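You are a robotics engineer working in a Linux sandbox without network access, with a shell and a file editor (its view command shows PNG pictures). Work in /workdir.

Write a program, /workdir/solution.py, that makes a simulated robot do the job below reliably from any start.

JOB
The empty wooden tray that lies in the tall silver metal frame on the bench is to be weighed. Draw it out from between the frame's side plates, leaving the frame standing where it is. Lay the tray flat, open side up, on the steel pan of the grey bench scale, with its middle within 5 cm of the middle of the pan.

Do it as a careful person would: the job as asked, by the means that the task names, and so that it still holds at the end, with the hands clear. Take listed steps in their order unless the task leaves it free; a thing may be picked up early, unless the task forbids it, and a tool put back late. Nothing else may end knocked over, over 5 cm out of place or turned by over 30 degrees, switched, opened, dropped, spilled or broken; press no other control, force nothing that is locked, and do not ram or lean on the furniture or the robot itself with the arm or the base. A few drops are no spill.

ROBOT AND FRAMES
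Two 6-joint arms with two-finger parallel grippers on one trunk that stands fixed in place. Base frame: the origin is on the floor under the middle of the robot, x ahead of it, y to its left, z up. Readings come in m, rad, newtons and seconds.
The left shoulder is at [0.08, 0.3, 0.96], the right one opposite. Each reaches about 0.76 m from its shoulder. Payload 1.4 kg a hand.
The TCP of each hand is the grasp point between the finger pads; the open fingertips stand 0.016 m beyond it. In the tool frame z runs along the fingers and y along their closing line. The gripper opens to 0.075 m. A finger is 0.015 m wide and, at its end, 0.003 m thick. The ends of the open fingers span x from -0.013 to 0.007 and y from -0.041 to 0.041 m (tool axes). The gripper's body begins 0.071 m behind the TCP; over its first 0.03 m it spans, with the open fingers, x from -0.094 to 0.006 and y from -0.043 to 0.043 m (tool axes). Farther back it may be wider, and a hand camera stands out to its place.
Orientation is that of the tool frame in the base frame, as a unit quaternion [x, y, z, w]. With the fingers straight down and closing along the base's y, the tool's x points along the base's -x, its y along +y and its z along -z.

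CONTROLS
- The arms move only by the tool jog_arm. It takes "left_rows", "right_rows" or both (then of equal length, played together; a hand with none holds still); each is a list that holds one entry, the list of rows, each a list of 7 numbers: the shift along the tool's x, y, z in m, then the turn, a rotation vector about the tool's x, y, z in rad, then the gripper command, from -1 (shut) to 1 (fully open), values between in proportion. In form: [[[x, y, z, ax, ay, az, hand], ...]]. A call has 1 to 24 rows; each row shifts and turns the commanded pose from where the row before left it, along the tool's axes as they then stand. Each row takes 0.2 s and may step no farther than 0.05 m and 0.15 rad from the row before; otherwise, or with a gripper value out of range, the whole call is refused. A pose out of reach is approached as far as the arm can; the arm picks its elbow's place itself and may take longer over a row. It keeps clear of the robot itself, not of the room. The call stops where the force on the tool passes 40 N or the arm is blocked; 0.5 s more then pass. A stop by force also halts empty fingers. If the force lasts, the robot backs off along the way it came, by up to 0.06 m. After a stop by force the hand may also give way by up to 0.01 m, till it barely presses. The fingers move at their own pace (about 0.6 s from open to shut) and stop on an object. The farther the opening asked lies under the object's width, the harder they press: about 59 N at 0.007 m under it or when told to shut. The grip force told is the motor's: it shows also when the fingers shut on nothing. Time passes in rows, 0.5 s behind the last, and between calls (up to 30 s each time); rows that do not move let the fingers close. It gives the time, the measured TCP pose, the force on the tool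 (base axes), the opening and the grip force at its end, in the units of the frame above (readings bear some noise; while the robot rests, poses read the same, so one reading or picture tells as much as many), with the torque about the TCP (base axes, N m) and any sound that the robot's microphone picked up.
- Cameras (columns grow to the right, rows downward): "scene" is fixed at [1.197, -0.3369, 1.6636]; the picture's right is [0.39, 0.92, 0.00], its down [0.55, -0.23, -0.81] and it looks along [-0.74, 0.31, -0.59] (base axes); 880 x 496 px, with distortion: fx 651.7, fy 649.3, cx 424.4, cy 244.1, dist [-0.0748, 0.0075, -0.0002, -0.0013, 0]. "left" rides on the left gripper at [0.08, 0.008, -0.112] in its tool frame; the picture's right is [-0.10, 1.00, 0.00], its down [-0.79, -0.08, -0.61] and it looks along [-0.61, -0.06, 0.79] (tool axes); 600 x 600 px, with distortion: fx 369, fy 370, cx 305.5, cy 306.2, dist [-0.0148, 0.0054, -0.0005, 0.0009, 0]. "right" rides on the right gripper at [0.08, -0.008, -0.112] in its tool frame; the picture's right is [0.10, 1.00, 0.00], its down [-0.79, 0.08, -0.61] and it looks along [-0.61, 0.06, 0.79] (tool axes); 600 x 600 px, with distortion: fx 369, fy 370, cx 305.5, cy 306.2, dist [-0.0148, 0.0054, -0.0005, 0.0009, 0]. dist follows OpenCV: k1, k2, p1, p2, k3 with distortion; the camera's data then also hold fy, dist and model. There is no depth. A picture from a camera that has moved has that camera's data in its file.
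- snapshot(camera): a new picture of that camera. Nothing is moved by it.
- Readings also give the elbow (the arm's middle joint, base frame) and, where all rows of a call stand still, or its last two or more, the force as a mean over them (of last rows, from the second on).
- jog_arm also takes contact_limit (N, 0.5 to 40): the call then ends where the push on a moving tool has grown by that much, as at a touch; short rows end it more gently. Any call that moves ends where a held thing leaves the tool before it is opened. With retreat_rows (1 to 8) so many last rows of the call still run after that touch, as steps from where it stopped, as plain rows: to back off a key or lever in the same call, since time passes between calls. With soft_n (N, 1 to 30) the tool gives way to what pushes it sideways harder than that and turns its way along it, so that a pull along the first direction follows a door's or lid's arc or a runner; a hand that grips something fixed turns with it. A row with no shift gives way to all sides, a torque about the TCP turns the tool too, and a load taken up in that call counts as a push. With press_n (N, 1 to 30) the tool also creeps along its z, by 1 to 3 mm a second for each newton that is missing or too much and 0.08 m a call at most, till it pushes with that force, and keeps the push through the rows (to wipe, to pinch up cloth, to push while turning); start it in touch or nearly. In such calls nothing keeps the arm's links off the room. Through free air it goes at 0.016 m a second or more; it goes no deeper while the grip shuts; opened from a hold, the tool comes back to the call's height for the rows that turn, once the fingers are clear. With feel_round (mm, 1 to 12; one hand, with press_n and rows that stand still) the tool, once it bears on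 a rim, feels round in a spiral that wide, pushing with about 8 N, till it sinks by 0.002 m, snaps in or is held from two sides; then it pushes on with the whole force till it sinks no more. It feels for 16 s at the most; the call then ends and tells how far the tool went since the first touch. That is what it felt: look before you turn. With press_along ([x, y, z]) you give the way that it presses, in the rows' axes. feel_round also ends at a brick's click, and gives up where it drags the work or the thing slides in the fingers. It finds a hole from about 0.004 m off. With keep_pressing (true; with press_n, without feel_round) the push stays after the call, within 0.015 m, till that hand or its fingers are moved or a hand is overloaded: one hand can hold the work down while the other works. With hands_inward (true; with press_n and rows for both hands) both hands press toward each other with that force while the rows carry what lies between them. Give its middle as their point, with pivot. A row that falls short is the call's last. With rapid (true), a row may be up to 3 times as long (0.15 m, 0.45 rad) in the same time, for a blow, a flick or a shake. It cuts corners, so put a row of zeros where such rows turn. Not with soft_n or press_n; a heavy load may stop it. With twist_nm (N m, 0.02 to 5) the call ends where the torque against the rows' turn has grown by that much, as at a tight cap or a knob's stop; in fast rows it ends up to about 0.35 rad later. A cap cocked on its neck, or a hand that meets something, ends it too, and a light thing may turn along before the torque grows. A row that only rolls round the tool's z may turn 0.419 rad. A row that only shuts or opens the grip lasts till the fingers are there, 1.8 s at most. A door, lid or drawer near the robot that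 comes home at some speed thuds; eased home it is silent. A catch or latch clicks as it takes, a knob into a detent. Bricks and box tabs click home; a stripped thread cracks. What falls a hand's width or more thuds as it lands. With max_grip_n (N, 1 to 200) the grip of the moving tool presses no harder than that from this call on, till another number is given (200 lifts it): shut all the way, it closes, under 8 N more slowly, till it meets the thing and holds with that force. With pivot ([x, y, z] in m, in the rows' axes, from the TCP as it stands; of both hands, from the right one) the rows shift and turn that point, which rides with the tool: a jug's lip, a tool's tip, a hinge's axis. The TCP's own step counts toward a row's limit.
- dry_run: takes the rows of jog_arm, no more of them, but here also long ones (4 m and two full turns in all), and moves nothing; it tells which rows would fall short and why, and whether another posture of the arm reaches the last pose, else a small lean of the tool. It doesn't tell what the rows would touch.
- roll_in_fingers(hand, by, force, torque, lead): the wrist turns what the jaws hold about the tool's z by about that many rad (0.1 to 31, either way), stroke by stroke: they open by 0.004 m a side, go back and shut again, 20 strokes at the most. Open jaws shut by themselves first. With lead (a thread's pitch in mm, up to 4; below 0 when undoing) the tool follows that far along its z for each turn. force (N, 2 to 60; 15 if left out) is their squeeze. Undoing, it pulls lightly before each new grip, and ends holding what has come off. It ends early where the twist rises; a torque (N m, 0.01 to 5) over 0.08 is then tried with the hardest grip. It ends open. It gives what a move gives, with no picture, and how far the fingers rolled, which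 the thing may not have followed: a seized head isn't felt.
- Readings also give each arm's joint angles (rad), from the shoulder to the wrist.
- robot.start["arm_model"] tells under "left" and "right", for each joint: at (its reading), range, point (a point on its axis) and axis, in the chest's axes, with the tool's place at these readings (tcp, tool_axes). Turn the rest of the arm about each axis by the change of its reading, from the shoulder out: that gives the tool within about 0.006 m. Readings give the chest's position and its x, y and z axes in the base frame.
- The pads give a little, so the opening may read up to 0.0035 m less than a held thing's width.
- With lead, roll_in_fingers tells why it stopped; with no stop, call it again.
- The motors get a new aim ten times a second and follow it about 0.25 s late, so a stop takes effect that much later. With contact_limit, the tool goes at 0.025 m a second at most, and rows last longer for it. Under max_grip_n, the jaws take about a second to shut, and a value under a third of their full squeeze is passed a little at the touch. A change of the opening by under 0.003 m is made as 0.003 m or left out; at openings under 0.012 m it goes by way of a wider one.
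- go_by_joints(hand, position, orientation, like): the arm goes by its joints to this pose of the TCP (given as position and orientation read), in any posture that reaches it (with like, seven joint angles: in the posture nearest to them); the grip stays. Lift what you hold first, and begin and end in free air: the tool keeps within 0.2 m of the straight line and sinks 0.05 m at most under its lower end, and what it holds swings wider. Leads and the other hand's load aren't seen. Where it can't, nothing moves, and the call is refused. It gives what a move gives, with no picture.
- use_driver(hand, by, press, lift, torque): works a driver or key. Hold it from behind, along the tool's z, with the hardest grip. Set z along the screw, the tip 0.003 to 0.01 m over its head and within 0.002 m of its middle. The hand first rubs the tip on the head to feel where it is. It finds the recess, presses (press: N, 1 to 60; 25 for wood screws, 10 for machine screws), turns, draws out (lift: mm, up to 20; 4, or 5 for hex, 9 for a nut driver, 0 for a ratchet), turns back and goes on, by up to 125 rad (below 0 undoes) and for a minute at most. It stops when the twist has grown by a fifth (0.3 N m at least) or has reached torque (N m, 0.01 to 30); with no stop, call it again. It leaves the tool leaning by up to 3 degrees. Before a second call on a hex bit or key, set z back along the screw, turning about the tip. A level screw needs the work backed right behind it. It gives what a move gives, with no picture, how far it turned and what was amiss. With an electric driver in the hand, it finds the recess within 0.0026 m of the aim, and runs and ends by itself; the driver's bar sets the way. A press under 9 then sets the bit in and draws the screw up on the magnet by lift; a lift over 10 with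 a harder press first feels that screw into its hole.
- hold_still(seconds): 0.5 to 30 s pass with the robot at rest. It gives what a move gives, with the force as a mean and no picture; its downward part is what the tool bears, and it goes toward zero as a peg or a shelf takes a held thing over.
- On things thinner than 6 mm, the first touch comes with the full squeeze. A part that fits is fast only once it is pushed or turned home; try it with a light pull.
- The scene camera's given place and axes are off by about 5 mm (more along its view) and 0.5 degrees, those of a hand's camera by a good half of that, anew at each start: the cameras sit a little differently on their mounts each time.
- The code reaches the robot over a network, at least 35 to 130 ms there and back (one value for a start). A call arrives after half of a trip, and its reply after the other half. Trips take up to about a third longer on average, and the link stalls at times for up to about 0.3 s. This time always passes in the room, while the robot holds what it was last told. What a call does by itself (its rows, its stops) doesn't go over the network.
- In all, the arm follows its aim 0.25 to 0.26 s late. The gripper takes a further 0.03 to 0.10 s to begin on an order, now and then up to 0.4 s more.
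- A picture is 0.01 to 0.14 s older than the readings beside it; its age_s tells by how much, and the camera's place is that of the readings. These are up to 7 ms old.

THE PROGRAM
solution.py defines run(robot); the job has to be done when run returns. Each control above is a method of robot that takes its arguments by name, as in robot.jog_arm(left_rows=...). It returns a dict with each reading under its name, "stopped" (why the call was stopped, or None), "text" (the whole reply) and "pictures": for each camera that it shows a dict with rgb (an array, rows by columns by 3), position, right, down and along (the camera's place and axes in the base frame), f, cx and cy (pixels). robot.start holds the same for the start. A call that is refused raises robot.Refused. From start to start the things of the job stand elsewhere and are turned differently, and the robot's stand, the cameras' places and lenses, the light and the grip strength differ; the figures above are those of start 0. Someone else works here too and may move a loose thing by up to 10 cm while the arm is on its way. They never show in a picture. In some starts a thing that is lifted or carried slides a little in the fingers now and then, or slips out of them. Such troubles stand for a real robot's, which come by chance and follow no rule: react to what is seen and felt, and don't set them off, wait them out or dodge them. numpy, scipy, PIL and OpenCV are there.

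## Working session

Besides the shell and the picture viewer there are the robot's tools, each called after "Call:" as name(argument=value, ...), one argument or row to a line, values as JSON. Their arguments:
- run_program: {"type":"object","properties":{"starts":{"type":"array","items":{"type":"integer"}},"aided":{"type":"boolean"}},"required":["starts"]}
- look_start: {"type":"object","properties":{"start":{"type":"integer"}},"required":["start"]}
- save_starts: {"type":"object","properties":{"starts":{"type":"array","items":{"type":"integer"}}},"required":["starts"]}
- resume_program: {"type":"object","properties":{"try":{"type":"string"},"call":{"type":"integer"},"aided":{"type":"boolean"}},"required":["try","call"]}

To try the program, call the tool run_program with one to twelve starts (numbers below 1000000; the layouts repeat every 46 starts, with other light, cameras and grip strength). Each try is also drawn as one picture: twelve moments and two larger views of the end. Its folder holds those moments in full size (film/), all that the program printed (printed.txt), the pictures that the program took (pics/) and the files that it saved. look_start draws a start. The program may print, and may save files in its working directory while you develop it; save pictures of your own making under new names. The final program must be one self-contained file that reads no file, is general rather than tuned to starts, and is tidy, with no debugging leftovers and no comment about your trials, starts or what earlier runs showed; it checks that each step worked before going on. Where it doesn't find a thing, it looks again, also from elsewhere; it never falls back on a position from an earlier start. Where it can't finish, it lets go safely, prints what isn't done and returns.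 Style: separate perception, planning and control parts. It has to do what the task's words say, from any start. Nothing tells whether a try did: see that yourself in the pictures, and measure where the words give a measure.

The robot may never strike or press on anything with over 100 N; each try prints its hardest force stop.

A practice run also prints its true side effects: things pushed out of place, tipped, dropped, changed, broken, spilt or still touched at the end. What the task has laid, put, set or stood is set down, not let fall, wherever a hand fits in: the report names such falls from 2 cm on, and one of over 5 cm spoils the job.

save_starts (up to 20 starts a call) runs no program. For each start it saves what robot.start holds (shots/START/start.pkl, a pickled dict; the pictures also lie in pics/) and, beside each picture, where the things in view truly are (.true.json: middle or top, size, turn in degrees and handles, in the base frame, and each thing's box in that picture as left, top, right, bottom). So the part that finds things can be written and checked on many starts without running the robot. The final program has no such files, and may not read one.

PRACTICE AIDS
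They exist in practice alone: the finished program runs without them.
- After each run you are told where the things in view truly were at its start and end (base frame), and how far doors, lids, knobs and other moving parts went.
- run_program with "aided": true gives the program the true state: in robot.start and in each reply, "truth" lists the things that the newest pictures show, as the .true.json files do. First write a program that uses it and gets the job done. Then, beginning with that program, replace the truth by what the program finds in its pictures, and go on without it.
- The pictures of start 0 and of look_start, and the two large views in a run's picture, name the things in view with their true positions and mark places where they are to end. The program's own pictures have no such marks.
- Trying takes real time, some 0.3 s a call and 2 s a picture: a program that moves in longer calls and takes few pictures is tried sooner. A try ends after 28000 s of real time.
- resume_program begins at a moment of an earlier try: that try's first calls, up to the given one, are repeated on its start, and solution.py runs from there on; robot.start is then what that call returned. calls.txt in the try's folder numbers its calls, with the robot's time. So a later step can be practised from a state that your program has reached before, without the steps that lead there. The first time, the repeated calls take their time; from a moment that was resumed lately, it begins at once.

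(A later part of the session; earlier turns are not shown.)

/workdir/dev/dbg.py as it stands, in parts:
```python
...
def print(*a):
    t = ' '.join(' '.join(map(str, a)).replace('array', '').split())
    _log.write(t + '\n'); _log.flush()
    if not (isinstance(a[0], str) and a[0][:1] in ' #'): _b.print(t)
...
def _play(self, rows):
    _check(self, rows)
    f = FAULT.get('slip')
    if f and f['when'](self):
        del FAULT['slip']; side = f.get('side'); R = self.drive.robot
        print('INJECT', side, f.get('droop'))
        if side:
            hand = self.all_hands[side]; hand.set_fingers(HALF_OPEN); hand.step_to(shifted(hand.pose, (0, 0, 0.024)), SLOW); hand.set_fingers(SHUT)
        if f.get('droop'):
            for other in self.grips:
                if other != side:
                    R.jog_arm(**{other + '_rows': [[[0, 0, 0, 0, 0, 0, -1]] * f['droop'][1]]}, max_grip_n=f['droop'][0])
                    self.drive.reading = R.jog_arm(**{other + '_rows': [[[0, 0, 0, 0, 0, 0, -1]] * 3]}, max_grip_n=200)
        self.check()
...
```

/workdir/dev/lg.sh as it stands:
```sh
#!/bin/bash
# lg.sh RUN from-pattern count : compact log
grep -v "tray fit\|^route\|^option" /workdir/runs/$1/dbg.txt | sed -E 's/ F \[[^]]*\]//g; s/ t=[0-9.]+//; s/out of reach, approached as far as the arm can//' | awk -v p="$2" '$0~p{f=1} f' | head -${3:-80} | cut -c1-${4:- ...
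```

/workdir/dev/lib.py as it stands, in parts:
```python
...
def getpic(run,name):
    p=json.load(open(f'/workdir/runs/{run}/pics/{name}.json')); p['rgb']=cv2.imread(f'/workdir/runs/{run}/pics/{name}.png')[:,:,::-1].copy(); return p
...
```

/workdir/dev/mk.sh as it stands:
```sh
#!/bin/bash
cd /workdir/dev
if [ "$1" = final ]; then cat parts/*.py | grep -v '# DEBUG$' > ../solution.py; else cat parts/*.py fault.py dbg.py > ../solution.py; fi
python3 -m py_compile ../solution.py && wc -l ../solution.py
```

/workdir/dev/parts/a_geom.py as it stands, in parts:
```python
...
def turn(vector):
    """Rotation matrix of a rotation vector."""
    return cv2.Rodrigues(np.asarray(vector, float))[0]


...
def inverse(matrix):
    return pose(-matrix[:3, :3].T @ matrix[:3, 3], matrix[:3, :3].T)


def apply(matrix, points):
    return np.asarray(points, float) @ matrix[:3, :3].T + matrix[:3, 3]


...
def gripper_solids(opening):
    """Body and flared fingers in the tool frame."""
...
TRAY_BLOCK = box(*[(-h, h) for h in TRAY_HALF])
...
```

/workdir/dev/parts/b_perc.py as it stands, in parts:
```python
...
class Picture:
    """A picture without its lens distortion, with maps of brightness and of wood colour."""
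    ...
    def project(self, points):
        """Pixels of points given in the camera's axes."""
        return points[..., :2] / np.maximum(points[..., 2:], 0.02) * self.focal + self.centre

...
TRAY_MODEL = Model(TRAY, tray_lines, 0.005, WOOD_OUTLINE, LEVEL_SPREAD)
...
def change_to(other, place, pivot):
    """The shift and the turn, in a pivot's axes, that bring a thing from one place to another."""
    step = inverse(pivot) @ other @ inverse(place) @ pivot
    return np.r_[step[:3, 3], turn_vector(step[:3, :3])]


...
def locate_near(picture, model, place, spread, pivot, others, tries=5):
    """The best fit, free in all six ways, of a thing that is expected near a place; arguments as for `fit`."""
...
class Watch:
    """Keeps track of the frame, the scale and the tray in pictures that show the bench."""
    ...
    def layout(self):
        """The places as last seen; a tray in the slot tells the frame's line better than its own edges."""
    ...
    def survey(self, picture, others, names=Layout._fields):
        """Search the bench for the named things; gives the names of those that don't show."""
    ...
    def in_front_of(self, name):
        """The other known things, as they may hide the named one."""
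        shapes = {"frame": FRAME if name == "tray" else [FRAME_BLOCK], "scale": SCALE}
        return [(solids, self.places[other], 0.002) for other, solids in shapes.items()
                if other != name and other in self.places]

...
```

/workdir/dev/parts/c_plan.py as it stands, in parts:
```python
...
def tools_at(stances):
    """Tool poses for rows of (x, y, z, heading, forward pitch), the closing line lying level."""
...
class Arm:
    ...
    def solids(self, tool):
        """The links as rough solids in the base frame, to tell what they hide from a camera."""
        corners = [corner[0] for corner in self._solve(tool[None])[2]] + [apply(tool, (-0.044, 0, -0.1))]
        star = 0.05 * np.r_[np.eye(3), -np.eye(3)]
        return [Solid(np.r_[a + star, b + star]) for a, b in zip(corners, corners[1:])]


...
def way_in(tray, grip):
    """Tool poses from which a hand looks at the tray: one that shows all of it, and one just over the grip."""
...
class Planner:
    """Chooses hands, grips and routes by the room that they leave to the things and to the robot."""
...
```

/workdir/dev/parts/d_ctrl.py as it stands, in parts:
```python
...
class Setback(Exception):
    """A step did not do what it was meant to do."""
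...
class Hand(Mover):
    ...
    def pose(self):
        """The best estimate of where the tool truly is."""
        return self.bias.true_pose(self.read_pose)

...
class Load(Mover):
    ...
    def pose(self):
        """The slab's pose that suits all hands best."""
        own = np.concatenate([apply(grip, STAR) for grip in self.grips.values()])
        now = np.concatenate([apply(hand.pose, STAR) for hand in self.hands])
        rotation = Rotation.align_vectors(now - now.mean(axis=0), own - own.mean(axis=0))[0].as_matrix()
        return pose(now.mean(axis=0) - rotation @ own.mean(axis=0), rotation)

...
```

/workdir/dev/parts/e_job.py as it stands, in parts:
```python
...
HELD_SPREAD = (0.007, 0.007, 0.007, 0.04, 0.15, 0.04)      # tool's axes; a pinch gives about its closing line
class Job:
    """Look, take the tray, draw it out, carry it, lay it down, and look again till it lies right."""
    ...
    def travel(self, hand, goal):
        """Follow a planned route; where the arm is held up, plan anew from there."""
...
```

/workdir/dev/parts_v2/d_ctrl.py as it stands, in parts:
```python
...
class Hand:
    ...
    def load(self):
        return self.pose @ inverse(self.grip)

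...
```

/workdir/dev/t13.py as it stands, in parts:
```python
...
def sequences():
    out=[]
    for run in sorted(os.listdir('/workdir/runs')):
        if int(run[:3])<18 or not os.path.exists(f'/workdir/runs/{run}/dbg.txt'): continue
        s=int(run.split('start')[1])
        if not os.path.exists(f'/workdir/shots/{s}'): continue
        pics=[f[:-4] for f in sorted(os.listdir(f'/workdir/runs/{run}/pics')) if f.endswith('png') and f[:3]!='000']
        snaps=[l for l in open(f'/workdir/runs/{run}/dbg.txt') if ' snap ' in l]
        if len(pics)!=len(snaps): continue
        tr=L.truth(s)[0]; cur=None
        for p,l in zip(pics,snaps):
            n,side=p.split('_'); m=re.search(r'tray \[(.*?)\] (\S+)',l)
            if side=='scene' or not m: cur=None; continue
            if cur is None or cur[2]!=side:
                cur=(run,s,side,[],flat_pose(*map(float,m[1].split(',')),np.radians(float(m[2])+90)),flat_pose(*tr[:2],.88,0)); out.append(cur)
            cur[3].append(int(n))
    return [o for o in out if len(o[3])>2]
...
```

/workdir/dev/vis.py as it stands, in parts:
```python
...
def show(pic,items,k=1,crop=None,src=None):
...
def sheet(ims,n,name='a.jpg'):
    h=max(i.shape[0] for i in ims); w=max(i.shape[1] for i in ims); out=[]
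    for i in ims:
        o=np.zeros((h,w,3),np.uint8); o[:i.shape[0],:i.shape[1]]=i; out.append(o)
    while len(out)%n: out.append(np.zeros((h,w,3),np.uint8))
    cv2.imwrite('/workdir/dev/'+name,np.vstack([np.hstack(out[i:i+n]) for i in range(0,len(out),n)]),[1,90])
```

```bash
cd /workdir/dev; ./lg.sh 026_start59 '^landing' 60 190; echo; ./lg.sh 026_start61 '^landing' 70 190
```

```text
landing [0.503 0.244 0.998] 0.0 0.023
#51 l6 [ 0.171 0.087 1.027 -0.375 0.85 ] o 0.0036 51 r6 [ 0.116 -0.011 1.026 1.12 0.856] o 0.0055 50
load [ 0.258 -0.011 1.024] [ 0.1 -1.3 -16.6] aim [ 0.256 -0.013 1.02 ]
#52 snap scene
sight 0.77 148 [ 0.248 -0.02 1.041] [-3.9 -7.9 -5.3] [-9.8 -9.3 17. ]
slid [0. 0. 0.022] [ -0.8 -10. -0.1]
#53 l1 [ 0.17 0.086 1.03 -0.376 0.852] o 0.0036 51 r1 [ 0.116 -0.012 1.031 1.121 0.848] o 0.0055 51
landing [0.451 0.258 0.998] 0.0 0.037
#54 l9 [ 0.199 0.248 1.074 -0.24 0.819] o 0.0036 51 r9 [0.157 0.146 1.076 1.259 0.866] o 0.0055 51
load [0.289 0.151 1.086] [ -2.5 -7.4 -14.7] aim [0.294 0.15 1.063]
#55 snap scene
sight 0.79 165 [0.288 0.152 1.083] [ 0.3 1.1 -0. ] [-1.3 0.7 -2.6]
scale moved by [ 0. 0.2 -0.4]
#56 l4 [ 0.213 0.315 1.097 -0.164 0.88 ] o 0.0036 51 r4 [0.173 0.208 1.094 1.327 0.891] o 0.0055 52
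load [0.305 0.218 1.11 ] [ -0.4 -10.4 -13.2] aim [0.307 0.218 1.083]
#57 snap scene
sight 0.71 161 [0.307 0.221 1.094] [2.5 8.2 1.9] [ 2.8 3.4 -16.3]
slid [0. 0. 0.006] [ 1.4 -1.9 0. ]
#58 l1 [ 0.213 0.314 1.097 -0.172 0.883] o 0.0036 51 r1 [0.173 0.208 1.094 1.328 0.891] o 0.0055 51
landing [0.503 0.244 0.998] 0.0 0.024
#59 l3 [ 0.237 0.318 1.078 -0.069 0.868] o 0.0036 51 r3 [0.208 0.209 1.076 1.438 0.89 ] o 0.0055 51
load [0.34 0.234 1.076] [ 0.4 -1.6 -6. ] aim [0.343 0.236 1.069]
#60 l3 [ 0.269 0.305 1.064 -0.001 0.868] o 0.0036 51 r3 [0.248 0.195 1.06 1.501 0.912] o 0.0055 51
load [0.377 0.228 1.06 ] [ 1.6 -1.8 -2.1] aim [0.378 0.225 1.057]
#61 snap scene
sight 0.72 146 [0.378 0.232 1.057] [0.6 1. 1. ] [ 1.6 4.7 -2.8]
scale moved by [-0.2 1.1 -1.6]
#62 l3 [ 0.327 0.304 1.056 -0.047 0.879] o 0.0036 51 r3 [0.3 0.192 1.053 1.455 0.901] o 0.0055 52
load [0.431 0.221 1.054] [ 1. -2.3 -4.9] aim [0.431 0.225 1.048]
#63 l3 [0.375 0.309 1.051 0.035 0.87 ] o 0.0036 51 r3 [0.355 0.196 1.048 1.542 0.91 ] o 0.0055 51
load [0.484 0.232 1.048] [ 0.9 -1.8 -1.2] aim [0.485 0.235 1.038]
#64 snap scene
sight 0.76 169 [0.487 0.238 1.046] [1.1 0.6 2. ] [ 2.8 6. -2.5]
scale moved by [-0.5 2.2 -2.2]
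#65 r4 [0.36 0.196 1.053 1.541 0.919] o 0.0336 0
#66 r5 [0.363 0.195 1.082 1.538 0.945] o 0.0336 0 ["right hand : row 3 (row 3: the arm can't take that pose from this posture; short by 0.004 m and 0.0 rad)"]
#67 r2 [0.362 0.193 1.081 1.536 0.935] o 0.0336 0 ["right hand : row 1 (row 1: the arm can't take that pose from this posture; short by 0.008 m and 0.017 rad)"]
landing [0.585 0.344 0.998] 0.0 0.024
#68 l2 [0.375 0.331 1.039 0.071 0.843] o 0.0036 50
load [0.488 0.261 1.034] [ 1.3 -0.9 2. ] aim [0.49 0.258 1.029]
#69 l2 [0.389 0.346 1.032 0.078 0.832] o 0.0036 50
load [0.503 0.276 1.027] [ 1.3 -0.3 2.4] aim [0.506 0.276 1.03 ]
#70 l3 [0.433 0.383 1.053 0.019 0.877] o 0.0036 51
load [0.542 0.307 1.051] [ 1. -2.7 -1. ] aim [0.541 0.309 1.039]
#71 snap scene
sight 0.71 165 [0.545 0.308 1.05 ] [-0.4 1.7 1.1] [ 2.6 0.7 -1.3]
scale moved by [-0.1 1.1 -1.9]
#72 l2 [0.459 0.407 1.051 0.037 0.867] o 0.0036 51
load [0.57 0.333 1.048] [ 1.3 -2.2 0. ] aim [0.568 0.334 1.038]
#73 snap scene
sight 0.7 140 [0.571 0.333 1.043] [-2. 2.5 1.3] [ 0.9 -0.2 -5.1]
scale moved by [-0.1 1.2 -1.8]
#74 l1 [0.459 0.408 1.051 0.037 0.87 ] o 0.0036 51
#75 l4 [0.475 0.417 1.028 0.046 0.867] o 0.0036 51
#76 l2 [0.476 0.417 1.021 0.046 0.867] o 0.0036 51
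#77 l2 [0.477 0.417 1.014 0.043 0.87 ] o 0.0036 51
#78 l2 [0.48 0.418 1.011 0.04 0.887] o 0.0036 51
#79 l3 [0.481 0.418 1.008 0.038 0.9 ] o 0.0036 51
#80 l2 [0.484 0.417 1.007 0.031 0.912] o 0.0036 51
#81 l2 [0.486 0.418 1.006 0.027 0.93 ] o 0.0036 51

landing [0.646 0.151 0.998] 0.17 0.017
#60 l9 [ 0.316 -0.001 1.01 -0.255 0.778] o 0.0035 54 r9 [ 0.228 -0.114 1.006 -0.297 1.043] o 0.0035 55
load [ 0.334 -0.06 0.997] [ -0.1 -3.8 -17.4] aim [ 0.334 -0.059 0.989]
#61 snap scene
sight 0.75 30 [ 0.336 -0.059 0.994] [-0.3 0.5 0. ] [ 1.7 0.8 -2.7]
scale moved by [-0.3 0.8 -1. ]
#62 l4 [ 0.316 0.071 1.037 -0.018 0.729] o 0.0035 54 r4 [ 0.262 -0.059 1.042 -0.048 1.043] o 0.0035 54
load [0.355 0.021 1.026] [-2.3 -2. -3.4] aim [0.354 0.02 1.027]
#63 snap scene
sight 0.72 73 [0.355 0.019 1.024] [1. 0.2 0.3] [ 0.2 -1.8 -1.5]
scale moved by [-0. 0.2 -0.5]
#64 l9 [0.44 0.163 1.078 0.175 0.748] o 0.0035 53 r9 [0.413 0.022 1.082 0.146 1.087] o 0.0035 54
load [0.492 0.12 1.068] [-1.8 -3.7 7.1] aim [0.494 0.121 1.065]
#65 snap scene
sight 0.79 159 [0.49 0.115 1.065] [4.2 1.5 0.2] [-1.5 -5.6 -2.8]
scale moved by [-1.6 2.3 -4.1]
#66 l8 [0.572 0.184 1.058 0.211 0.684] o 0.0035 54 r8 [0.553 0.042 1.056 0.185 1.019] o 0.0032 53
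load [0.627 0.145 1.041] [ 1.2 -0.3 9.9] aim [0.626 0.146 1.038]
#67 snap scene
sight 0.87 150 [0.623 0.139 1.03 ] [ 1.8 4. -0.4] [ -4. -6.1 -11.4]
slid [0. 0. 0.012] [ 3.6 3.2 -0.1]
#68 l3 [0.574 0.182 1.082 0.217 0.71 ] o 0.0035 54 r3 [0.55 0.041 1.07 0.191 0.993] o 0.003 54 ["left hand : row 3 (row 3: the arm can't take that pose from this posture; short by 0.008 m an
landing [0.619 0.169 0.998] 0.17 0.001
#69 l2 [0.536 0.205 1.041 0.216 0.608] o 0.0035 54 r2 [0.53 0.06 1.074 0.196 1.027] o 0.0032 54
load [0.592 0.159 1.025] [-7.8 7.5 13.6] aim [0.593 0.154 1.026]
#70 l3 [0.54 0.194 1.093 0.222 0.758] o 0.0035 54 r3 [0.524 0.051 1.073 0.188 1.111] o 0.0032 54
load [0.594 0.151 1.06 ] [ 9.3 0.4 10.7] aim [0.593 0.148 1.038]
#71 l2 [0.526 0.198 1.083 0.255 0.689] o 0.0035 54 r2 [0.514 0.054 1.08 0.226 1.037] o 0.0032 55
load [0.58 0.155 1.054] [ 3.5 3.6 12.1] aim [0.583 0.164 1.046]
#72 l2 [0.547 0.21 1.084 0.219 0.703] o 0.0035 54 r2 [0.53 0.067 1.082 0.195 1.049] o 0.003 54
load [0.599 0.165 1.056] [ 3.1 2.9 10.5] aim [0.599 0.163 1.038]
#73 snap scene
sight 0.76 98 [0.603 0.163 1.06 ] [ 1.9 0.2 -0.6] [ 3.3 -1.9 3.8]
scale moved by [-1.8 2.1 -4. ]
#74 l4 [0.548 0.21 1.084 0.218 0.707] o 0.0335 0
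#75 l5 [0.547 0.211 1.11 0.217 0.703] o 0.0335 0 ['left hand : row 4 (row 4: joint 4 at its end (1 is at the shoulder); short by 0.007 m and 0.0 rad)']
#76 l2 [0.546 0.21 1.107 0.217 0.693] o 0.0335 0 ['left hand : row 1 (row 1: joint 4 at its end (1 is at the shoulder); short by 0.008 m and 0.0 rad)']
landing [0.646 0.151 0.998] 0.34 0.025
#77 r1 [0.538 0.06 1.068 0.222 1.013] o 0.003 54
load [0.605 0.159 1.041] [ 2.4 3.9 11.6] aim [0.606 0.159 1.04 ]
#78 r1 [0.551 0.05 1.071 0.276 1.009] o 0.003 54
load [0.613 0.153 1.043] [ 2.5 4.3 14.7] aim [0.613 0.155 1.039]
#79 r1 [0.561 0.044 1.074 0.315 1.02 ] o 0.003 54
load [0.62 0.15 1.048] [ 3.4 3.8 17. ] aim [0.62 0.15 1.039]
#80 r1 [0.571 0.035 1.088 0.356 1.045] o 0.003 54
load [0.626 0.144 1.065] [ 3.9 2.6 19.3] aim [0.626 0.146 1.038]
#81 snap scene
sight 0.72 133 [0.624 0.145 1.055] [-4. 1.1 0.5] [ -1.7 0.9 -10.1]
scale moved by [-1.5 2. -3.5]
#82 r2 [0.572 0.037 1.077 0.368 1.022] o 0.003 53
#83 r4 [0.592 0.045 1.059 0.369 1.029] o 0.003 54
#84 r2 [0.599 0.048 1.053 0.366 1.056] o 0.003 54
#85 r2 [0.599 0.048 1.051 0.367 1.067] o 0.003 54
#86 r2 [0.599 0.049 1.046 0.367 1.073] o 0.0032 53
#87 r2 [0.599 0.049 1.038 0.367 1.076] o 0.0032 54
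#88 r2 [0.599 0.05 1.03 0.367 1.076] o 0.0032 54
#89 r2 [0.599 0.05 1.028 0.368 1.078] o 0.0032 54
#90 r3 [0.599 0.05 1.028 0.367 1.093] o 0.0032 54
#91 r3 [0.6 0.05 1.027 0.369 1.106] o 0.0032 54
borne [ 0. 5.4 8.1 13.2 20.8 28.5 30.4 30.6 31.3]
#92 r4 [0.598 0.048 1.034 0.366 1.076] o 0.0032 54
#93 r4 [0.598 0.049 1.037 0.37 1.08 ] o 0.0343 0
#94 r5 [0.595 0.046 1.085 0.369 1.093] o 0.0343 0
#95 r1 [0.595 0.047 1.083 0.367 1.078] o 0.0343 0
#96 l2 [0.537 0.212 1.108 0.19 0.811] o 0.0335 0
#97 l4 [0.45 0.28 1.074 0.277 0.878] o 0.0335 0
#98 l5 [0.363 0.387 1.075 0.245 0.51 ] o 0.0335 0
#99 l6 [0.249 0.52 1.071 0.864 0.429] o 0.0335 0
#100 r4 [0.511 0.002 1.059 0.152 1.21 ] o 0.0343 0
#101 r7 [ 0.384 -0.145 1.096 -0.136 1.373] o 0.0343 0
```

```bash
cd /workdir/dev; ./lg.sh 026_start51 '^landing' 50 190; ls /workdir/runs/026_start51 /workdir/runs/026_start51/pics | head -70
```

```text
landing [0.621 0.047 0.998] 0.35 0.025
#36 r6 [ 0.233 -0.116 0.997 -0.206 0.798] o 0.0036 59
load [ 0.316 -0.194 0.993] [ 1.6 0.9 -7.4] aim [ 0.314 -0.197 0.986]
#37 snap scene
sight 0.81 128 [ 0.317 -0.192 1.012] [ -1.2 -14.8 -1.5] [ 1.1 1.5 18.7]
slid [0. 0. 0.033] [ 2.5 -13.8 0.3]
#38 r2 [ 0.233 -0.116 1.011 -0.206 0.798] o 0.0036 59
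landing [0.633 0.055 0.998] 0.87 0.037
#39 r5 [ 0.233 -0.059 1.066 0.076 0.823] o 0.0036 59
load [ 0.335 -0.107 1.084] [ 2.3 -15. 7.4] aim [ 0.34 -0.103 1.052]
#40 snap scene
sight 0.94 210 [ 0.336 -0.105 1.051] [-0.7 14.9 0.2] [ 0.3 2.1 -33.3]
slid [0. 0. 0.004] [ 2.5 -0.2 0. ]
#41 r1 [ 0.233 -0.056 1.072 0.075 0.828] o 0.0036 59
landing [0.633 0.055 0.998] 0.87 0.036
#42 r5 [ 0.315 -0.046 1.066 0.403 0.821] o 0.0036 59
load [ 0.428 -0.054 1.05 ] [ 1.7 0.7 26. ] aim [ 0.431 -0.05 1.047]
#43 snap scene
sight 0.83 199 [ 0.427 -0.048 1.049] [-0.7 0.8 1.7] [-1.1 6.3 -1.4]
scale moved by [-0.8 1.3 -2.2]
#44 r4 [ 0.373 -0.033 1.051 0.578 0.822] o 0.0036 59
load [ 0.485 -0.02 1.034] [ 2.1 1.3 36. ] aim [ 0.49 -0.017 1.04 ]
#45 snap scene
sight 0.76 194 [ 0.484 -0.012 1.034] [-1.1 0.2 2.1] [-1.3 7.6 -0.9]
scale moved by [-1.3 1.9 -4.3]
#46 r4 [ 0.435 -0.01 1.064 0.691 0.862] o 0.0036 59
load [0.547 0.017 1.051] [ 3.1 -0.4 42.6] aim [0.545 0.015 1.039]
#47 snap scene
sight 0.74 180 [0.549 0.023 1.054] [-1.5 -1.2 2. ] [1.8 6.2 2.7]
scale moved by [-0.9 1. -3.7]
#48 r4 [0.505 0.012 1.063 0.809 0.841] o 0.0036 58
load [0.613 0.053 1.047] [ 2.4 1.1 49.3] aim [0.613 0.053 1.038]
#49 snap scene
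sight 0.8 152 [0.616 0.059 1.05 ] [-0.4 -1.4 1.1] [3. 6.5 2.8]
scale moved by [-0.6 0.7 -2.9]
#50 r1 [0.508 0.01 1.064 0.823 0.849] o 0.0036 59
#51 r4 [0.526 0.015 1.033 0.821 0.837] o 0.0036 59
#52 r2 [0.528 0.015 1.026 0.822 0.84 ] o 0.0036 59
#53 r3 [0.528 0.015 1.018 0.821 0.835] o 0.0036 59
#54 r3 [0.529 0.016 1.011 0.821 0.837] o 0.0036 59
#55 r3 [0.531 0.017 1.007 0.822 0.846] o 0.0036 59
#56 r3 [0.534 0.018 1.005 0.826 0.861] o 0.0036 59
#57 r2 [0.535 0.02 1.005 0.826 0.88 ] o 0.0036 59
borne [ 0. 7.9 15.5 22.2 26.8 28. 28.1]
#58 r2 [0.534 0.018 1.006 0.829 0.871] o 0.0036 59
#59 r4 [0.536 0.02 1.011 0.833 0.887] o 0.0335 0
#60 r5 [0.535 0.018 1.062 0.834 0.913] o 0.0335 0
#61 r1 [0.533 0.016 1.06 0.833 0.896] o 0.0335 0
#62 r6 [ 0.449 -0.126 1.073 0.345 0.84 ] o 0.0335 0
#63 r5 [ 0.386 -0.254 1.069 0.015 0.743] o 0.0335 0
/workdir/runs/026_start51:
calls.txt
dbg.txt
film
film.png
pics
printed.txt
solution.py

/workdir/runs/026_start51/pics:
000_left.json
000_left.png
000_right.json
000_right.png
000_scene.json
000_scene.png
011_scene.json
011_scene.png
017_scene.json
017_scene.png
018_right.json
018_right.png
022_right.json
022_right.png
026_right.json
026_right.png
029_scene.json
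029_scene.png
031_scene.json
031_scene.png
033_scene.json
033_scene.png
035_scene.json
035_scene.png
037_scene.json
037_scene.png
043_scene.json
043_scene.png
047_scene.json
047_scene.png
051_scene.json
051_scene.png
053_scene.json
053_scene.png
055_scene.json
055_scene.png
057_scene.json
057_scene.png
077_scene.json
077_scene.png
```

```bash
cd /workdir/runs/026_start51; sed -n 34,50p calls.txt | cut -c1-120; cd /workdir/dev; cat vis.py | head -40; cat rp.py | head -60
```

```text
34 96.6 s jog_arm
35 97.8 s jog_arm
36 102.3 s jog_arm
37 102.4 s snapshot
38 104.3 s jog_arm
39 108.6 s jog_arm
40 108.6 s snapshot
41 110.4 s jog_arm
42 115.0 s jog_arm
43 115.1 s snapshot
44 119.3 s jog_arm
45 119.4 s snapshot
46 123.1 s jog_arm
47 123.2 s snapshot
48 127.0 s jog_arm
49 127.1 s snapshot
50 130.1 s jog_arm
import sys; sys.path.insert(0,'/workdir/dev')
import glob,time
import lib as L
exec(''.join(open(f).read() for f in sorted(glob.glob('/workdir/dev/parts/*.py'))))
np.set_printoptions(precision=4,suppress=True,linewidth=170)
def show(pic,items,k=1,crop=None,src=None):
    im=np.clip(pic.rgb[:,:,::-1]*1.1,0,255).astype(np.uint8) if src is None else cv2.cvtColor((src*255).clip(0,255).astype(np.uint8),cv2.COLOR_GRAY2BGR)
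    o=np.zeros(2)
    if crop is not None: im=im[crop[1]:crop[3],crop[0]:crop[2]]; o=np.array(crop[:2])
    im=cv2.resize(im,None,fx=k,fy=k,interpolation=cv2.INTER_CUBIC)
    for model,place,cam,others in items:
        m=model.marks(place,cam,others); px,n=m.in_picture(pic,inverse(cam)@place)
        for u,kd in zip(px,m.kinds):
            u=((u+.5-o)*k-.5)
            if np.abs(u).max()<5000: cv2.circle(im,tuple(int(v) for v in np.round(u*16)),16,[(0,255,0),(255,255,0),(0,0,255)][kd],-1,cv2.LINE_AA,4)
    return im
def sheet(ims,n,name='a.jpg'):
    h=max(i.shape[0] for i in ims); w=max(i.shape[1] for i in ims); out=[]
    for i in ims:
        o=np.zeros((h,w,3),np.uint8); o[:i.shape[0],:i.shape[1]]=i; out.append(o)
    while len(out)%n: out.append(np.zeros((h,w,3),np.uint8))
    cv2.imwrite('/workdir/dev/'+name,np.vstack([np.hstack(out[i:i+n]) for i in range(0,len(out),n)]),[1,90])
from vis import *
import json,vis
def cam_pose(p): return pose(p['position'],Rotation.from_matrix(np.array([p['right'],p['down'],p['along']],float).T).as_matrix())
def mount(s,side):
    st=L.load(s); t=pose(st[side+'_position'],Rotation.from_quat(st[side+'_orientation']).as_matrix()); return inverse(t)@cam_pose(st['pictures'][side])
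def replay(run,s,side,names,tray,frame,spreads=None):
    M=mount(s,side); b=Bias(); out=[]
    for k,n in enumerate(names):
        d=L.getpic(run,f'{n:03d}_{side}'); read=cam_pose(d)@inverse(M); tool=b.true_pose(read); pic=Picture(d,tool@inverse(read))
        fixed=[(gripper_solids(0.0335),tool,0.002)]; att=[(FRAME,frame,0.002)]
        seen=sight_tray(pic,tray,FAR_SPREAD if k==0 else NEAR_SPREAD,tool,fixed,att)
        out.append((pic,seen,fixed+[(FRAME,seen@inverse(tray)@frame,.002)],tool))
        b.learn(read,tray@inverse(seen)@tool)
    return out
if __name__=='__main__':
    tray=flat_pose(.602,-.179,.8975,0); frame=flat_pose(.602,-.179,.88,0)
    A=replay('023_start15',15,'right',map(int,sys.argv[1:]),tray,frame)
    sheet([show(p,[(TRAY_MODEL,s,p.pose,o)],1.3,(0,0,600,400)) for p,s,o,_ in A],2)
```

```bash
cd /workdir/dev; export OMP_NUM_THREADS=1; cat > t15.py <<'E'
from vis import *
ims=[]
for run,n,cands in (('026_start51',37,[((0.316,-0.194,0.993),(1.6,0.9,-7.4)),((0.317,-0.192,1.012),None)]),):
    d=L.getpic(run,f'{n:03d}_scene'); pic=Picture(d)
    p0=pose(cands[0][0],turn(np.radians(cands[0][1])))
    p1=pose(cands[1][0],turn(np.radians((-1.2,-14.8,-1.5)))@p0[:3,:3])
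    c=pic.project(apply(inverse(pic.pose),p0[:3,3])).astype(int); crop=(c[0]-90,c[1]-70,c[0]+90,c[1]+70)
    ims+= [show(pic,[],3,crop),show(pic,[(TRAY_MODEL,p0,pic.pose,[])],3,crop),show(pic,[(TRAY_MODEL,p1,pic.pose,[])],3,crop)]
sheet(ims,3)
E
python3 t15.py
```

```text
(no output)
```

View /workdir/dev/a.jpg

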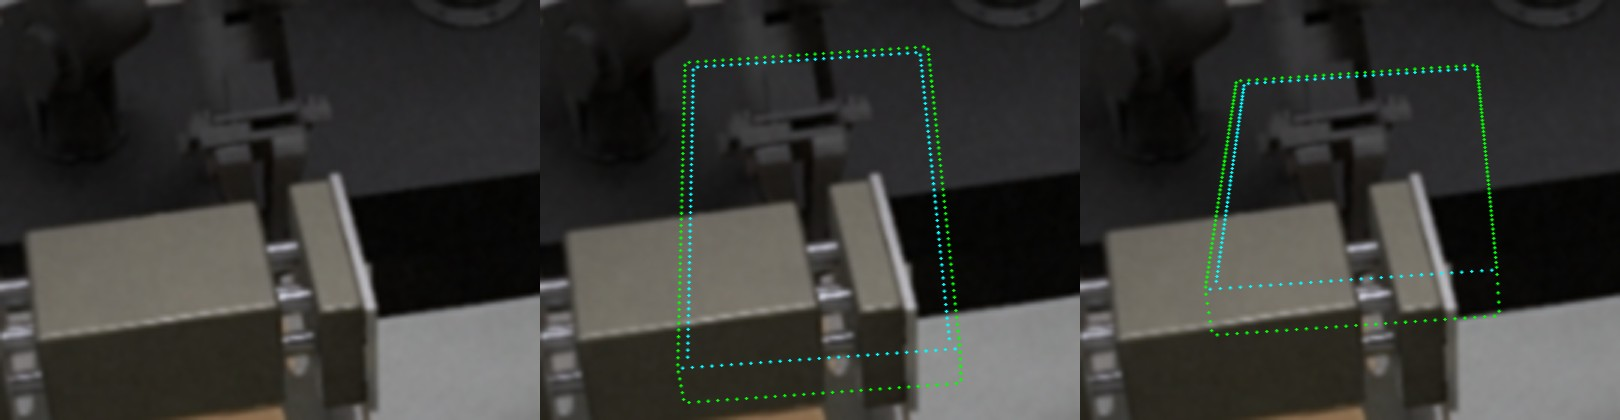

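```bash
cd /workdir/runs/026_start51; grep snapshot calls.txt | awk '{printf "%s ", $1}'; echo; ls pics | grep png | tr '\n' ' '
```

```text
9 14 15 18 21 24 26 28 30 32 37 40 43 45 47 49 66 
000_left.png 000_right.png 000_scene.png 011_scene.png 017_scene.png 018_right.png 022_right.png 026_right.png 029_scene.png 031_scene.png 033_scene.png 035_scene.png 037_scene.png 043_scene.png 047_scene.png 051_scene.png 053_scene.png 055_scene.png 057_scene.png 077_scene.png 
```

```bash
cd /workdir/dev; export OMP_NUM_THREADS=1; sed -i "s/'026_start51',37/'026_start51',43/" t15.py; python3 t15.py
```

```text
(no output)
```

View /workdir/dev/a.jpg

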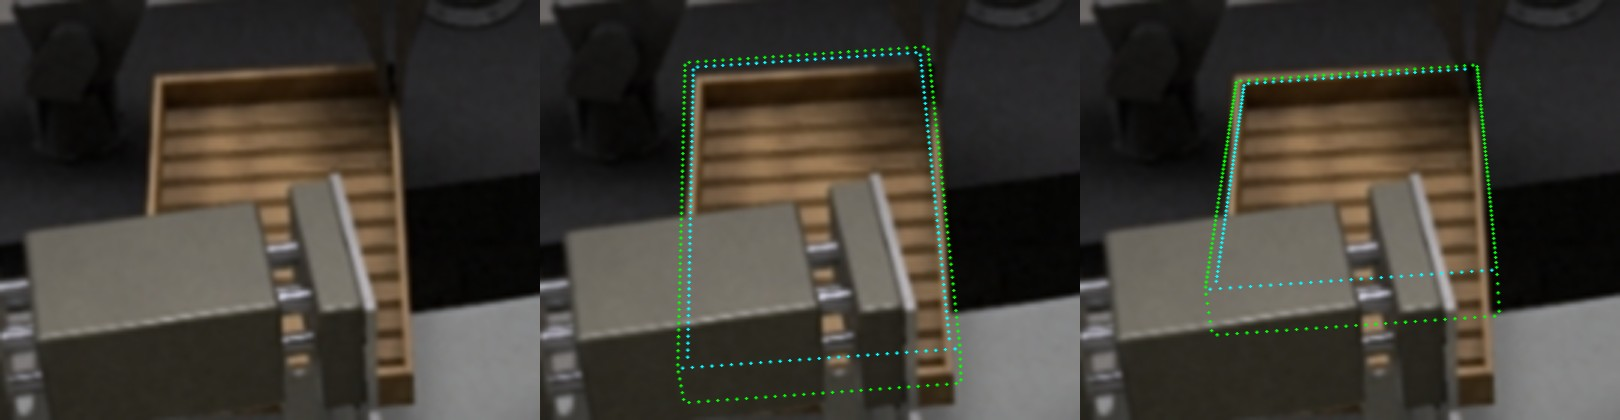

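```bash
cd /workdir/dev; export OMP_NUM_THREADS=1; grep -n "tray fit\|moved by\|^plan" /workdir/runs/026_start51/dbg.txt | head; cat > t16.py <<'E'
from vis import *
import re,sys
def go(run,s):
    st=L.load(s); w=Watch(); w.survey(Picture(st['pictures']['scene']),[]); P=Planner(st)
    names=sorted(os.path.basename(f)[:-4] for f in glob.glob(f'/workdir/runs/{run}/pics/*.png') if '000_' not in f)
    k=-1; tools={}; tray=None; held=[]
    for l in open(f'/workdir/runs/{run}/dbg.txt'):
        if ' snap ' in l: k+=1
        m=re.findall(r' ([lr])\d+ \[([^]]*)\] F \[[^]]*\] o ([\d.]+)',l)
        for h,v,o in m: tools['left' if h=='l' else 'right']=(tools_at(np.array(v.split(),float))[0],float(o))
        if l.startswith('load'):
            a=re.findall(r'\[([^]]*)\]',l); tray=pose(np.array(a[0].split(),float),turn(np.radians(np.array(a[1].split(),float))))
        if l.startswith('sight') and tray is not None and names[k].endswith('scene'):
            pic=Picture(L.getpic(run,names[k])); hs=[t for t,o in tools.values() if o<0.01]
            oth=[p for sd,(t,o) in tools.items() for p in ((gripper_solids(o),t,0.008),(P.arms[sd].solids(t),np.eye(4),0))]+w.in_front_of('tray')
            out=[]
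            for sp in (HELD_SPREAD,(0.007,0.007,0.007,0.03,0.03,0.03)):
                f=locate_near(pic,TRAY_MODEL,tray,sp,hs[0],lambda _:oth)
                out.append(f"{f.share:.2f} {f.evidence:4.0f} pitch {np.degrees(change_to(f.place,tray,hs[0])[4]):5.1f} off {np.linalg.norm(apply(f.place-tray,TRAY_BLOCK.corners),axis=1).max()*1e3:3.0f}")
            print(run,names[k],' | '.join(out),'  <>',' '.join(l.split()[1:3]))
import os
for a in sys.argv[1:]: go(a,int(a.split('start')[1]))
E
python3 t16.py 026_start51 026_start59 026_start61 025_start23 025_start7
```

```text
1:tray fit [ 0.579 -0.271 0.897] 0.74 107 0.81
2:tray fit [ 0.589 -0.066 0.998] 0.09 13 0.0
14:tray fit [ 0.579 -0.271 0.897] 0.77 112 0.81
15:tray fit [ 0.75 -0.079 0.999] 0.23 55 0.0
16:tray fit [ 0.576 -0.271 0.893] 0.67 101 0.81
19:plan [('right', ([-0.102, 0.07 , 0.01 , -0. , 0.855]))]
26:frame moved by [-0. -0.3 -0. ]
27:scale moved by [0.1 0. 0. ]
28:tray fit [ 0.578 -0.271 0.896] 0.72 107 0.81
29:tray fit [ 0.747 -0.08 0.998] 0.23 50 0.0
   tray fit [ 0.579 -0.271  0.897] 0.74 107 0.81
   tray fit [ 0.589 -0.066  0.998] 0.09 13 0.0
026_start51 043_scene 0.81  127 pitch -14.8 off  50 | 0.83  116 pitch   0.1 off  15   <> 0.81 128
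026_start51 047_scene 0.85  186 pitch  14.9 off  66 | 0.83  175 pitch   4.2 off  33   <> 0.94 210
026_start51 051_scene 0.78  185 pitch   1.3 off  13 | 0.85  203 pitch   0.9 off  10   <> 0.83 199
026_start51 053_scene 0.77  194 pitch   0.8 off  14 | 0.75  187 pitch   0.6 off  13   <> 0.76 194
026_start51 055_scene 0.74  179 pitch   0.0 off  12 | 0.78  188 pitch   0.0 off  12   <> 0.74 180
026_start51 057_scene 0.79  148 pitch  -0.7 off  11 | 0.75  138 pitch  -0.6 off  11   <> 0.8 152
   tray fit [0.532 0.014 0.896] 0.73 144 0.79
   tray fit [0.499 0.393 0.998] 0.25 56 0.0
026_start59 062_scene 0.77  153 pitch  -8.7 off  47 | 0.74  148 pitch  -1.8 off  32   <> 0.77 148
026_start59 066_scene 0.78  135 pitch   1.0 off   7 | 0.77  133 pitch   0.9 off   6   <> 0.79 165
026_start59 068_scene 0.75  169 pitch   9.6 off  41 | 0.69  145 pitch   3.0 off  18   <> 0.71 161
026_start59 072_scene 0.71  146 pitch   1.0 off   9 | 0.72  148 pitch   0.8 off   9   <> 0.72 146
026_start59 075_scene 0.74  167 pitch   0.5 off  13 | 0.74  167 pitch   0.4 off  12   <> 0.76 169
026_start59 083_scene 0.71  166 pitch   1.7 off   7 | 0.71  167 pitch   1.5 off   6   <> 0.71 165
026_start59 085_scene 0.71  144 pitch   2.6 off  13 | 0.73  150 pitch   2.2 off  11   <> 0.7 140
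   tray fit [ 0.602 -0.169  0.898] 0.64 116 0.88
   tray fit [0.539 0.07  0.998] 0.13 17 0.0
026_start61 072_scene 0.73   26 pitch   0.3 off   4 | 0.77   27 pitch   0.1 off   4   <> 0.75 30
026_start61 074_scene 0.87   89 pitch  -0.0 off   4 | 0.68   64 pitch   0.1 off   4   <> 0.72 73
026_start61 076_scene 0.77  155 pitch   0.8 off  13 | 0.77  154 pitch   0.7 off  12   <> 0.79 159
026_start61 078_scene 0.88  146 pitch   3.6 off  25 | 0.87  143 pitch   2.9 off  23   <> 0.87 150
026_start61 085_scene 0.76   94 pitch  -0.1 off   5 | 0.74   92 pitch   0.1 off   4   <> 0.76 98
026_start61 094_scene 0.74  133 pitch   2.4 off  20 | 0.81  145 pitch   1.9 off  17   <> 0.72 133
   tray fit [ 0.685 -0.29   0.897] 0.74 137 0.76
   tray fit [ 0.658 -0.065  0.999] 0.16 32 0.0
025_start23 050_scene 0.71  104 pitch   2.0 off  20 | 0.66  102 pitch   0.3 off  15   <> 0.76 100
025_start23 054_scene 0.84  190 pitch  -0.1 off   8 | 0.84  178 pitch   1.1 off  10   <> 0.88 191
025_start23 057_scene 0.78  187 pitch   3.6 off  22 | 0.72  179 pitch   1.2 off  12   <> 0.8 182
025_start23 062_scene 0.70  173 pitch  -2.0 off   9 | 0.73  182 pitch  -1.5 off   8   <> 0.73 174
025_start23 065_scene 0.69  137 pitch   1.7 off  18 | 0.62  116 pitch  -1.5 off  12   <> 0.71 133
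   tray fit [ 0.599 -0.133  0.898] 0.74 130 0.78
   tray fit [0.744 0.087 0.998] 0.14 24 0.01
025_start7 086_scene 0.81  117 pitch   0.4 off  11 | 0.72  113 pitch   0.2 off  10   <> 0.77 135
025_start7 090_scene 0.71  154 pitch   7.7 off  30 | 0.79  163 pitch  -0.4 off   9   <> 0.76 166
025_start7 093_scene 0.80  159 pitch   0.6 off   5 | 0.79  158 pitch   0.5 off   4   <> 0.81 167
025_start7 095_scene 0.70  142 pitch   0.8 off   9 | 0.70  142 pitch   0.7 off   7   <> 0.71 145
025_start7 097_scene 0.68  133 pitch   0.6 off   9 | 0.68  140 pitch   0.4 off   9   <> 0.7 150
025_start7 099_scene 0.70  106 pitch   0.6 off  10 | 0.70  107 pitch   0.6 off   9   <> 0.71 115
025_start7 108_scene 0.76  110 pitch  -1.0 off   8 | 0.75  109 pitch  -0.2 off   6   <> 0.72 113
```

```bash
cd /workdir/dev; export OMP_NUM_THREADS=1; cat lib.py | head -30; python3 - <<'E'
import json,glob
for s in range(34):
    f=glob.glob(f'/workdir/shots/{s}/pics/*scene*.true.json')[0]
    d=json.load(open(f)); d=d if isinstance(d,list) else d.get('things',d)
    for t in d:
        if t['name']=='empty wooden tray': print(s,t['centre'][:2],end=' | ')
E
```

```text
import pickle,json,cv2,numpy as np
from scipy.spatial.transform import Rotation as Rot
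def load(s): return pickle.load(open(f'/workdir/shots/{s}/start.pkl','rb'))
def truth(s):
    T={}
    for c in ['scene','left','right']:
        for t in json.load(open(f'/workdir/shots/{s}/pics/000_{c}.true.json'))['things']: T.setdefault(t['name'],t)
    tr=np.array(T['empty wooden tray']['centre'])
    pan=np.array(T['bench scale pan']['top']) if 'bench scale pan' in T else tr+[0.06,0.33,0.088]
    return tr,pan,T
def KR(p):
    K=np.array([[p['f'],0,p['cx']],[0,p.get('fy',p['f']),p['cy']],[0,0,1.]])
    return K,np.array([p['right'],p['down'],p['along']],float),np.array(p['position'],float),np.array(p.get('dist',[0]*5),float)
def proj(p,X):
    K,R,c,d=KR(p); Y=(np.atleast_2d(X)-c)@R.T
    return cv2.projectPoints(Y.reshape(-1,1,3),np.zeros(3),np.zeros(3),K,d)[0].reshape(-1,2)
def ray(p,uv):
    K,R,c,d=KR(p); n=cv2.undistortPoints(np.array(uv,float).reshape(-1,1,2),K,d).reshape(-1,2)
    v=np.c_[n,np.ones(len(n))]@R
    return c,v/np.linalg.norm(v,axis=1)[:,None]
def onz(p,uv,z):
    c,v=ray(p,uv); return c+v*((z-c[2])/v[:,2])[:,None]
def tri(obs):
    A=np.zeros((3,3));b=np.zeros(3)
    for p,uv in obs:
        c,v=ray(p,uv);v=v[0];M=np.eye(3)-np.outer(v,v);A+=M;b+=M@c
    return np.linalg.solve(A,b)

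class Arm:
    def __init__(s,start,hand):
0 [0.507, 0.07] | 1 [0.63, -0.241] | 2 [0.518, -0.03] | 3 [0.481, 0.02] | 4 [0.517, 0.07] | 5 [0.58, -0.275] | 6 [0.498, 0.02] | 7 [0.614, -0.13] | 8 [0.555, -0.18] | 9 [0.675, -0.13] | 10 [0.46, -0.08] | 11 [0.479, -0.13] | 12 [0.587, -0.13] | 13 [0.518, 0.02] | 14 [0.503, 0.02] | 15 [0.605, -0.18] | 16 [0.63, -0.034] | 17 [0.495, 0.02] | 18 [0.546, -0.03] | 19 [0.494, 0.12] | 20 [0.537, -0.03] | 21 [0.497, 0.02] | 22 [0.521, -0.08] | 23 [0.68, -0.276] | 24 [0.665, -0.18] | 25 [0.508, 0.07] | 26 [0.463, -0.08] | 27 [0.63, -0.242] | 28 [0.624, -0.13] | 29 [0.502, 0.02] | 30 [0.467, -0.23] | 31 [0.544, -0.13] | 32 [0.658, -0.03] | 33 [0.511, 0.07] | 
```

```bash
cd /workdir/dev; cat >> dbg.py <<'E'
_take = Job.take
def _take2(self, hand, grip):
    if FAULT.get('second') and self.load.grips:
        FAULT['second'] -= 1
        self.travel(hand, way_in(self.layout.tray, grip)[0])
        raise Setback('INJECTED second hand fails')
    _take(self, hand, grip)
Job.take = _take2
_landing = Planner.landing
Planner.landing = lambda self, grips, layout: None if FAULT.get('no_landing') else _landing(self, grips, layout)
E
cat > fault.py <<'E'
FAULT = {}
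FAULTS = {
 (0.58, -0.275): {'slip': {'when': lambda l: l.pose[0, 3] > 0.58 and l.pose[2, 3] > 1.0, 'side': 'right'}},
 (0.518, -0.03): {'slip': {'when': lambda l: len(l.grips) == 1 and l.pose[0, 3] < 0.49, 'side': 'ANY'}},
 (0.555, -0.18): {'second': 1},
 (0.518, 0.02): {'no_landing': 1},
 (0.467, -0.23): {'slip': {'when': lambda l: l.pose[1, 3] > -0.16 and l.pose[2, 3] > 0.95, 'side': 'right'}},
}
E
sed -i "s/del FAULT\['slip'\]; side = f.get('side');/del FAULT['slip']; side = f.get('side'); side = list(self.grips)[0] if side == 'ANY' else side;/" dbg.py; ./mk.sh
```

```text
1679 ../solution.py
```

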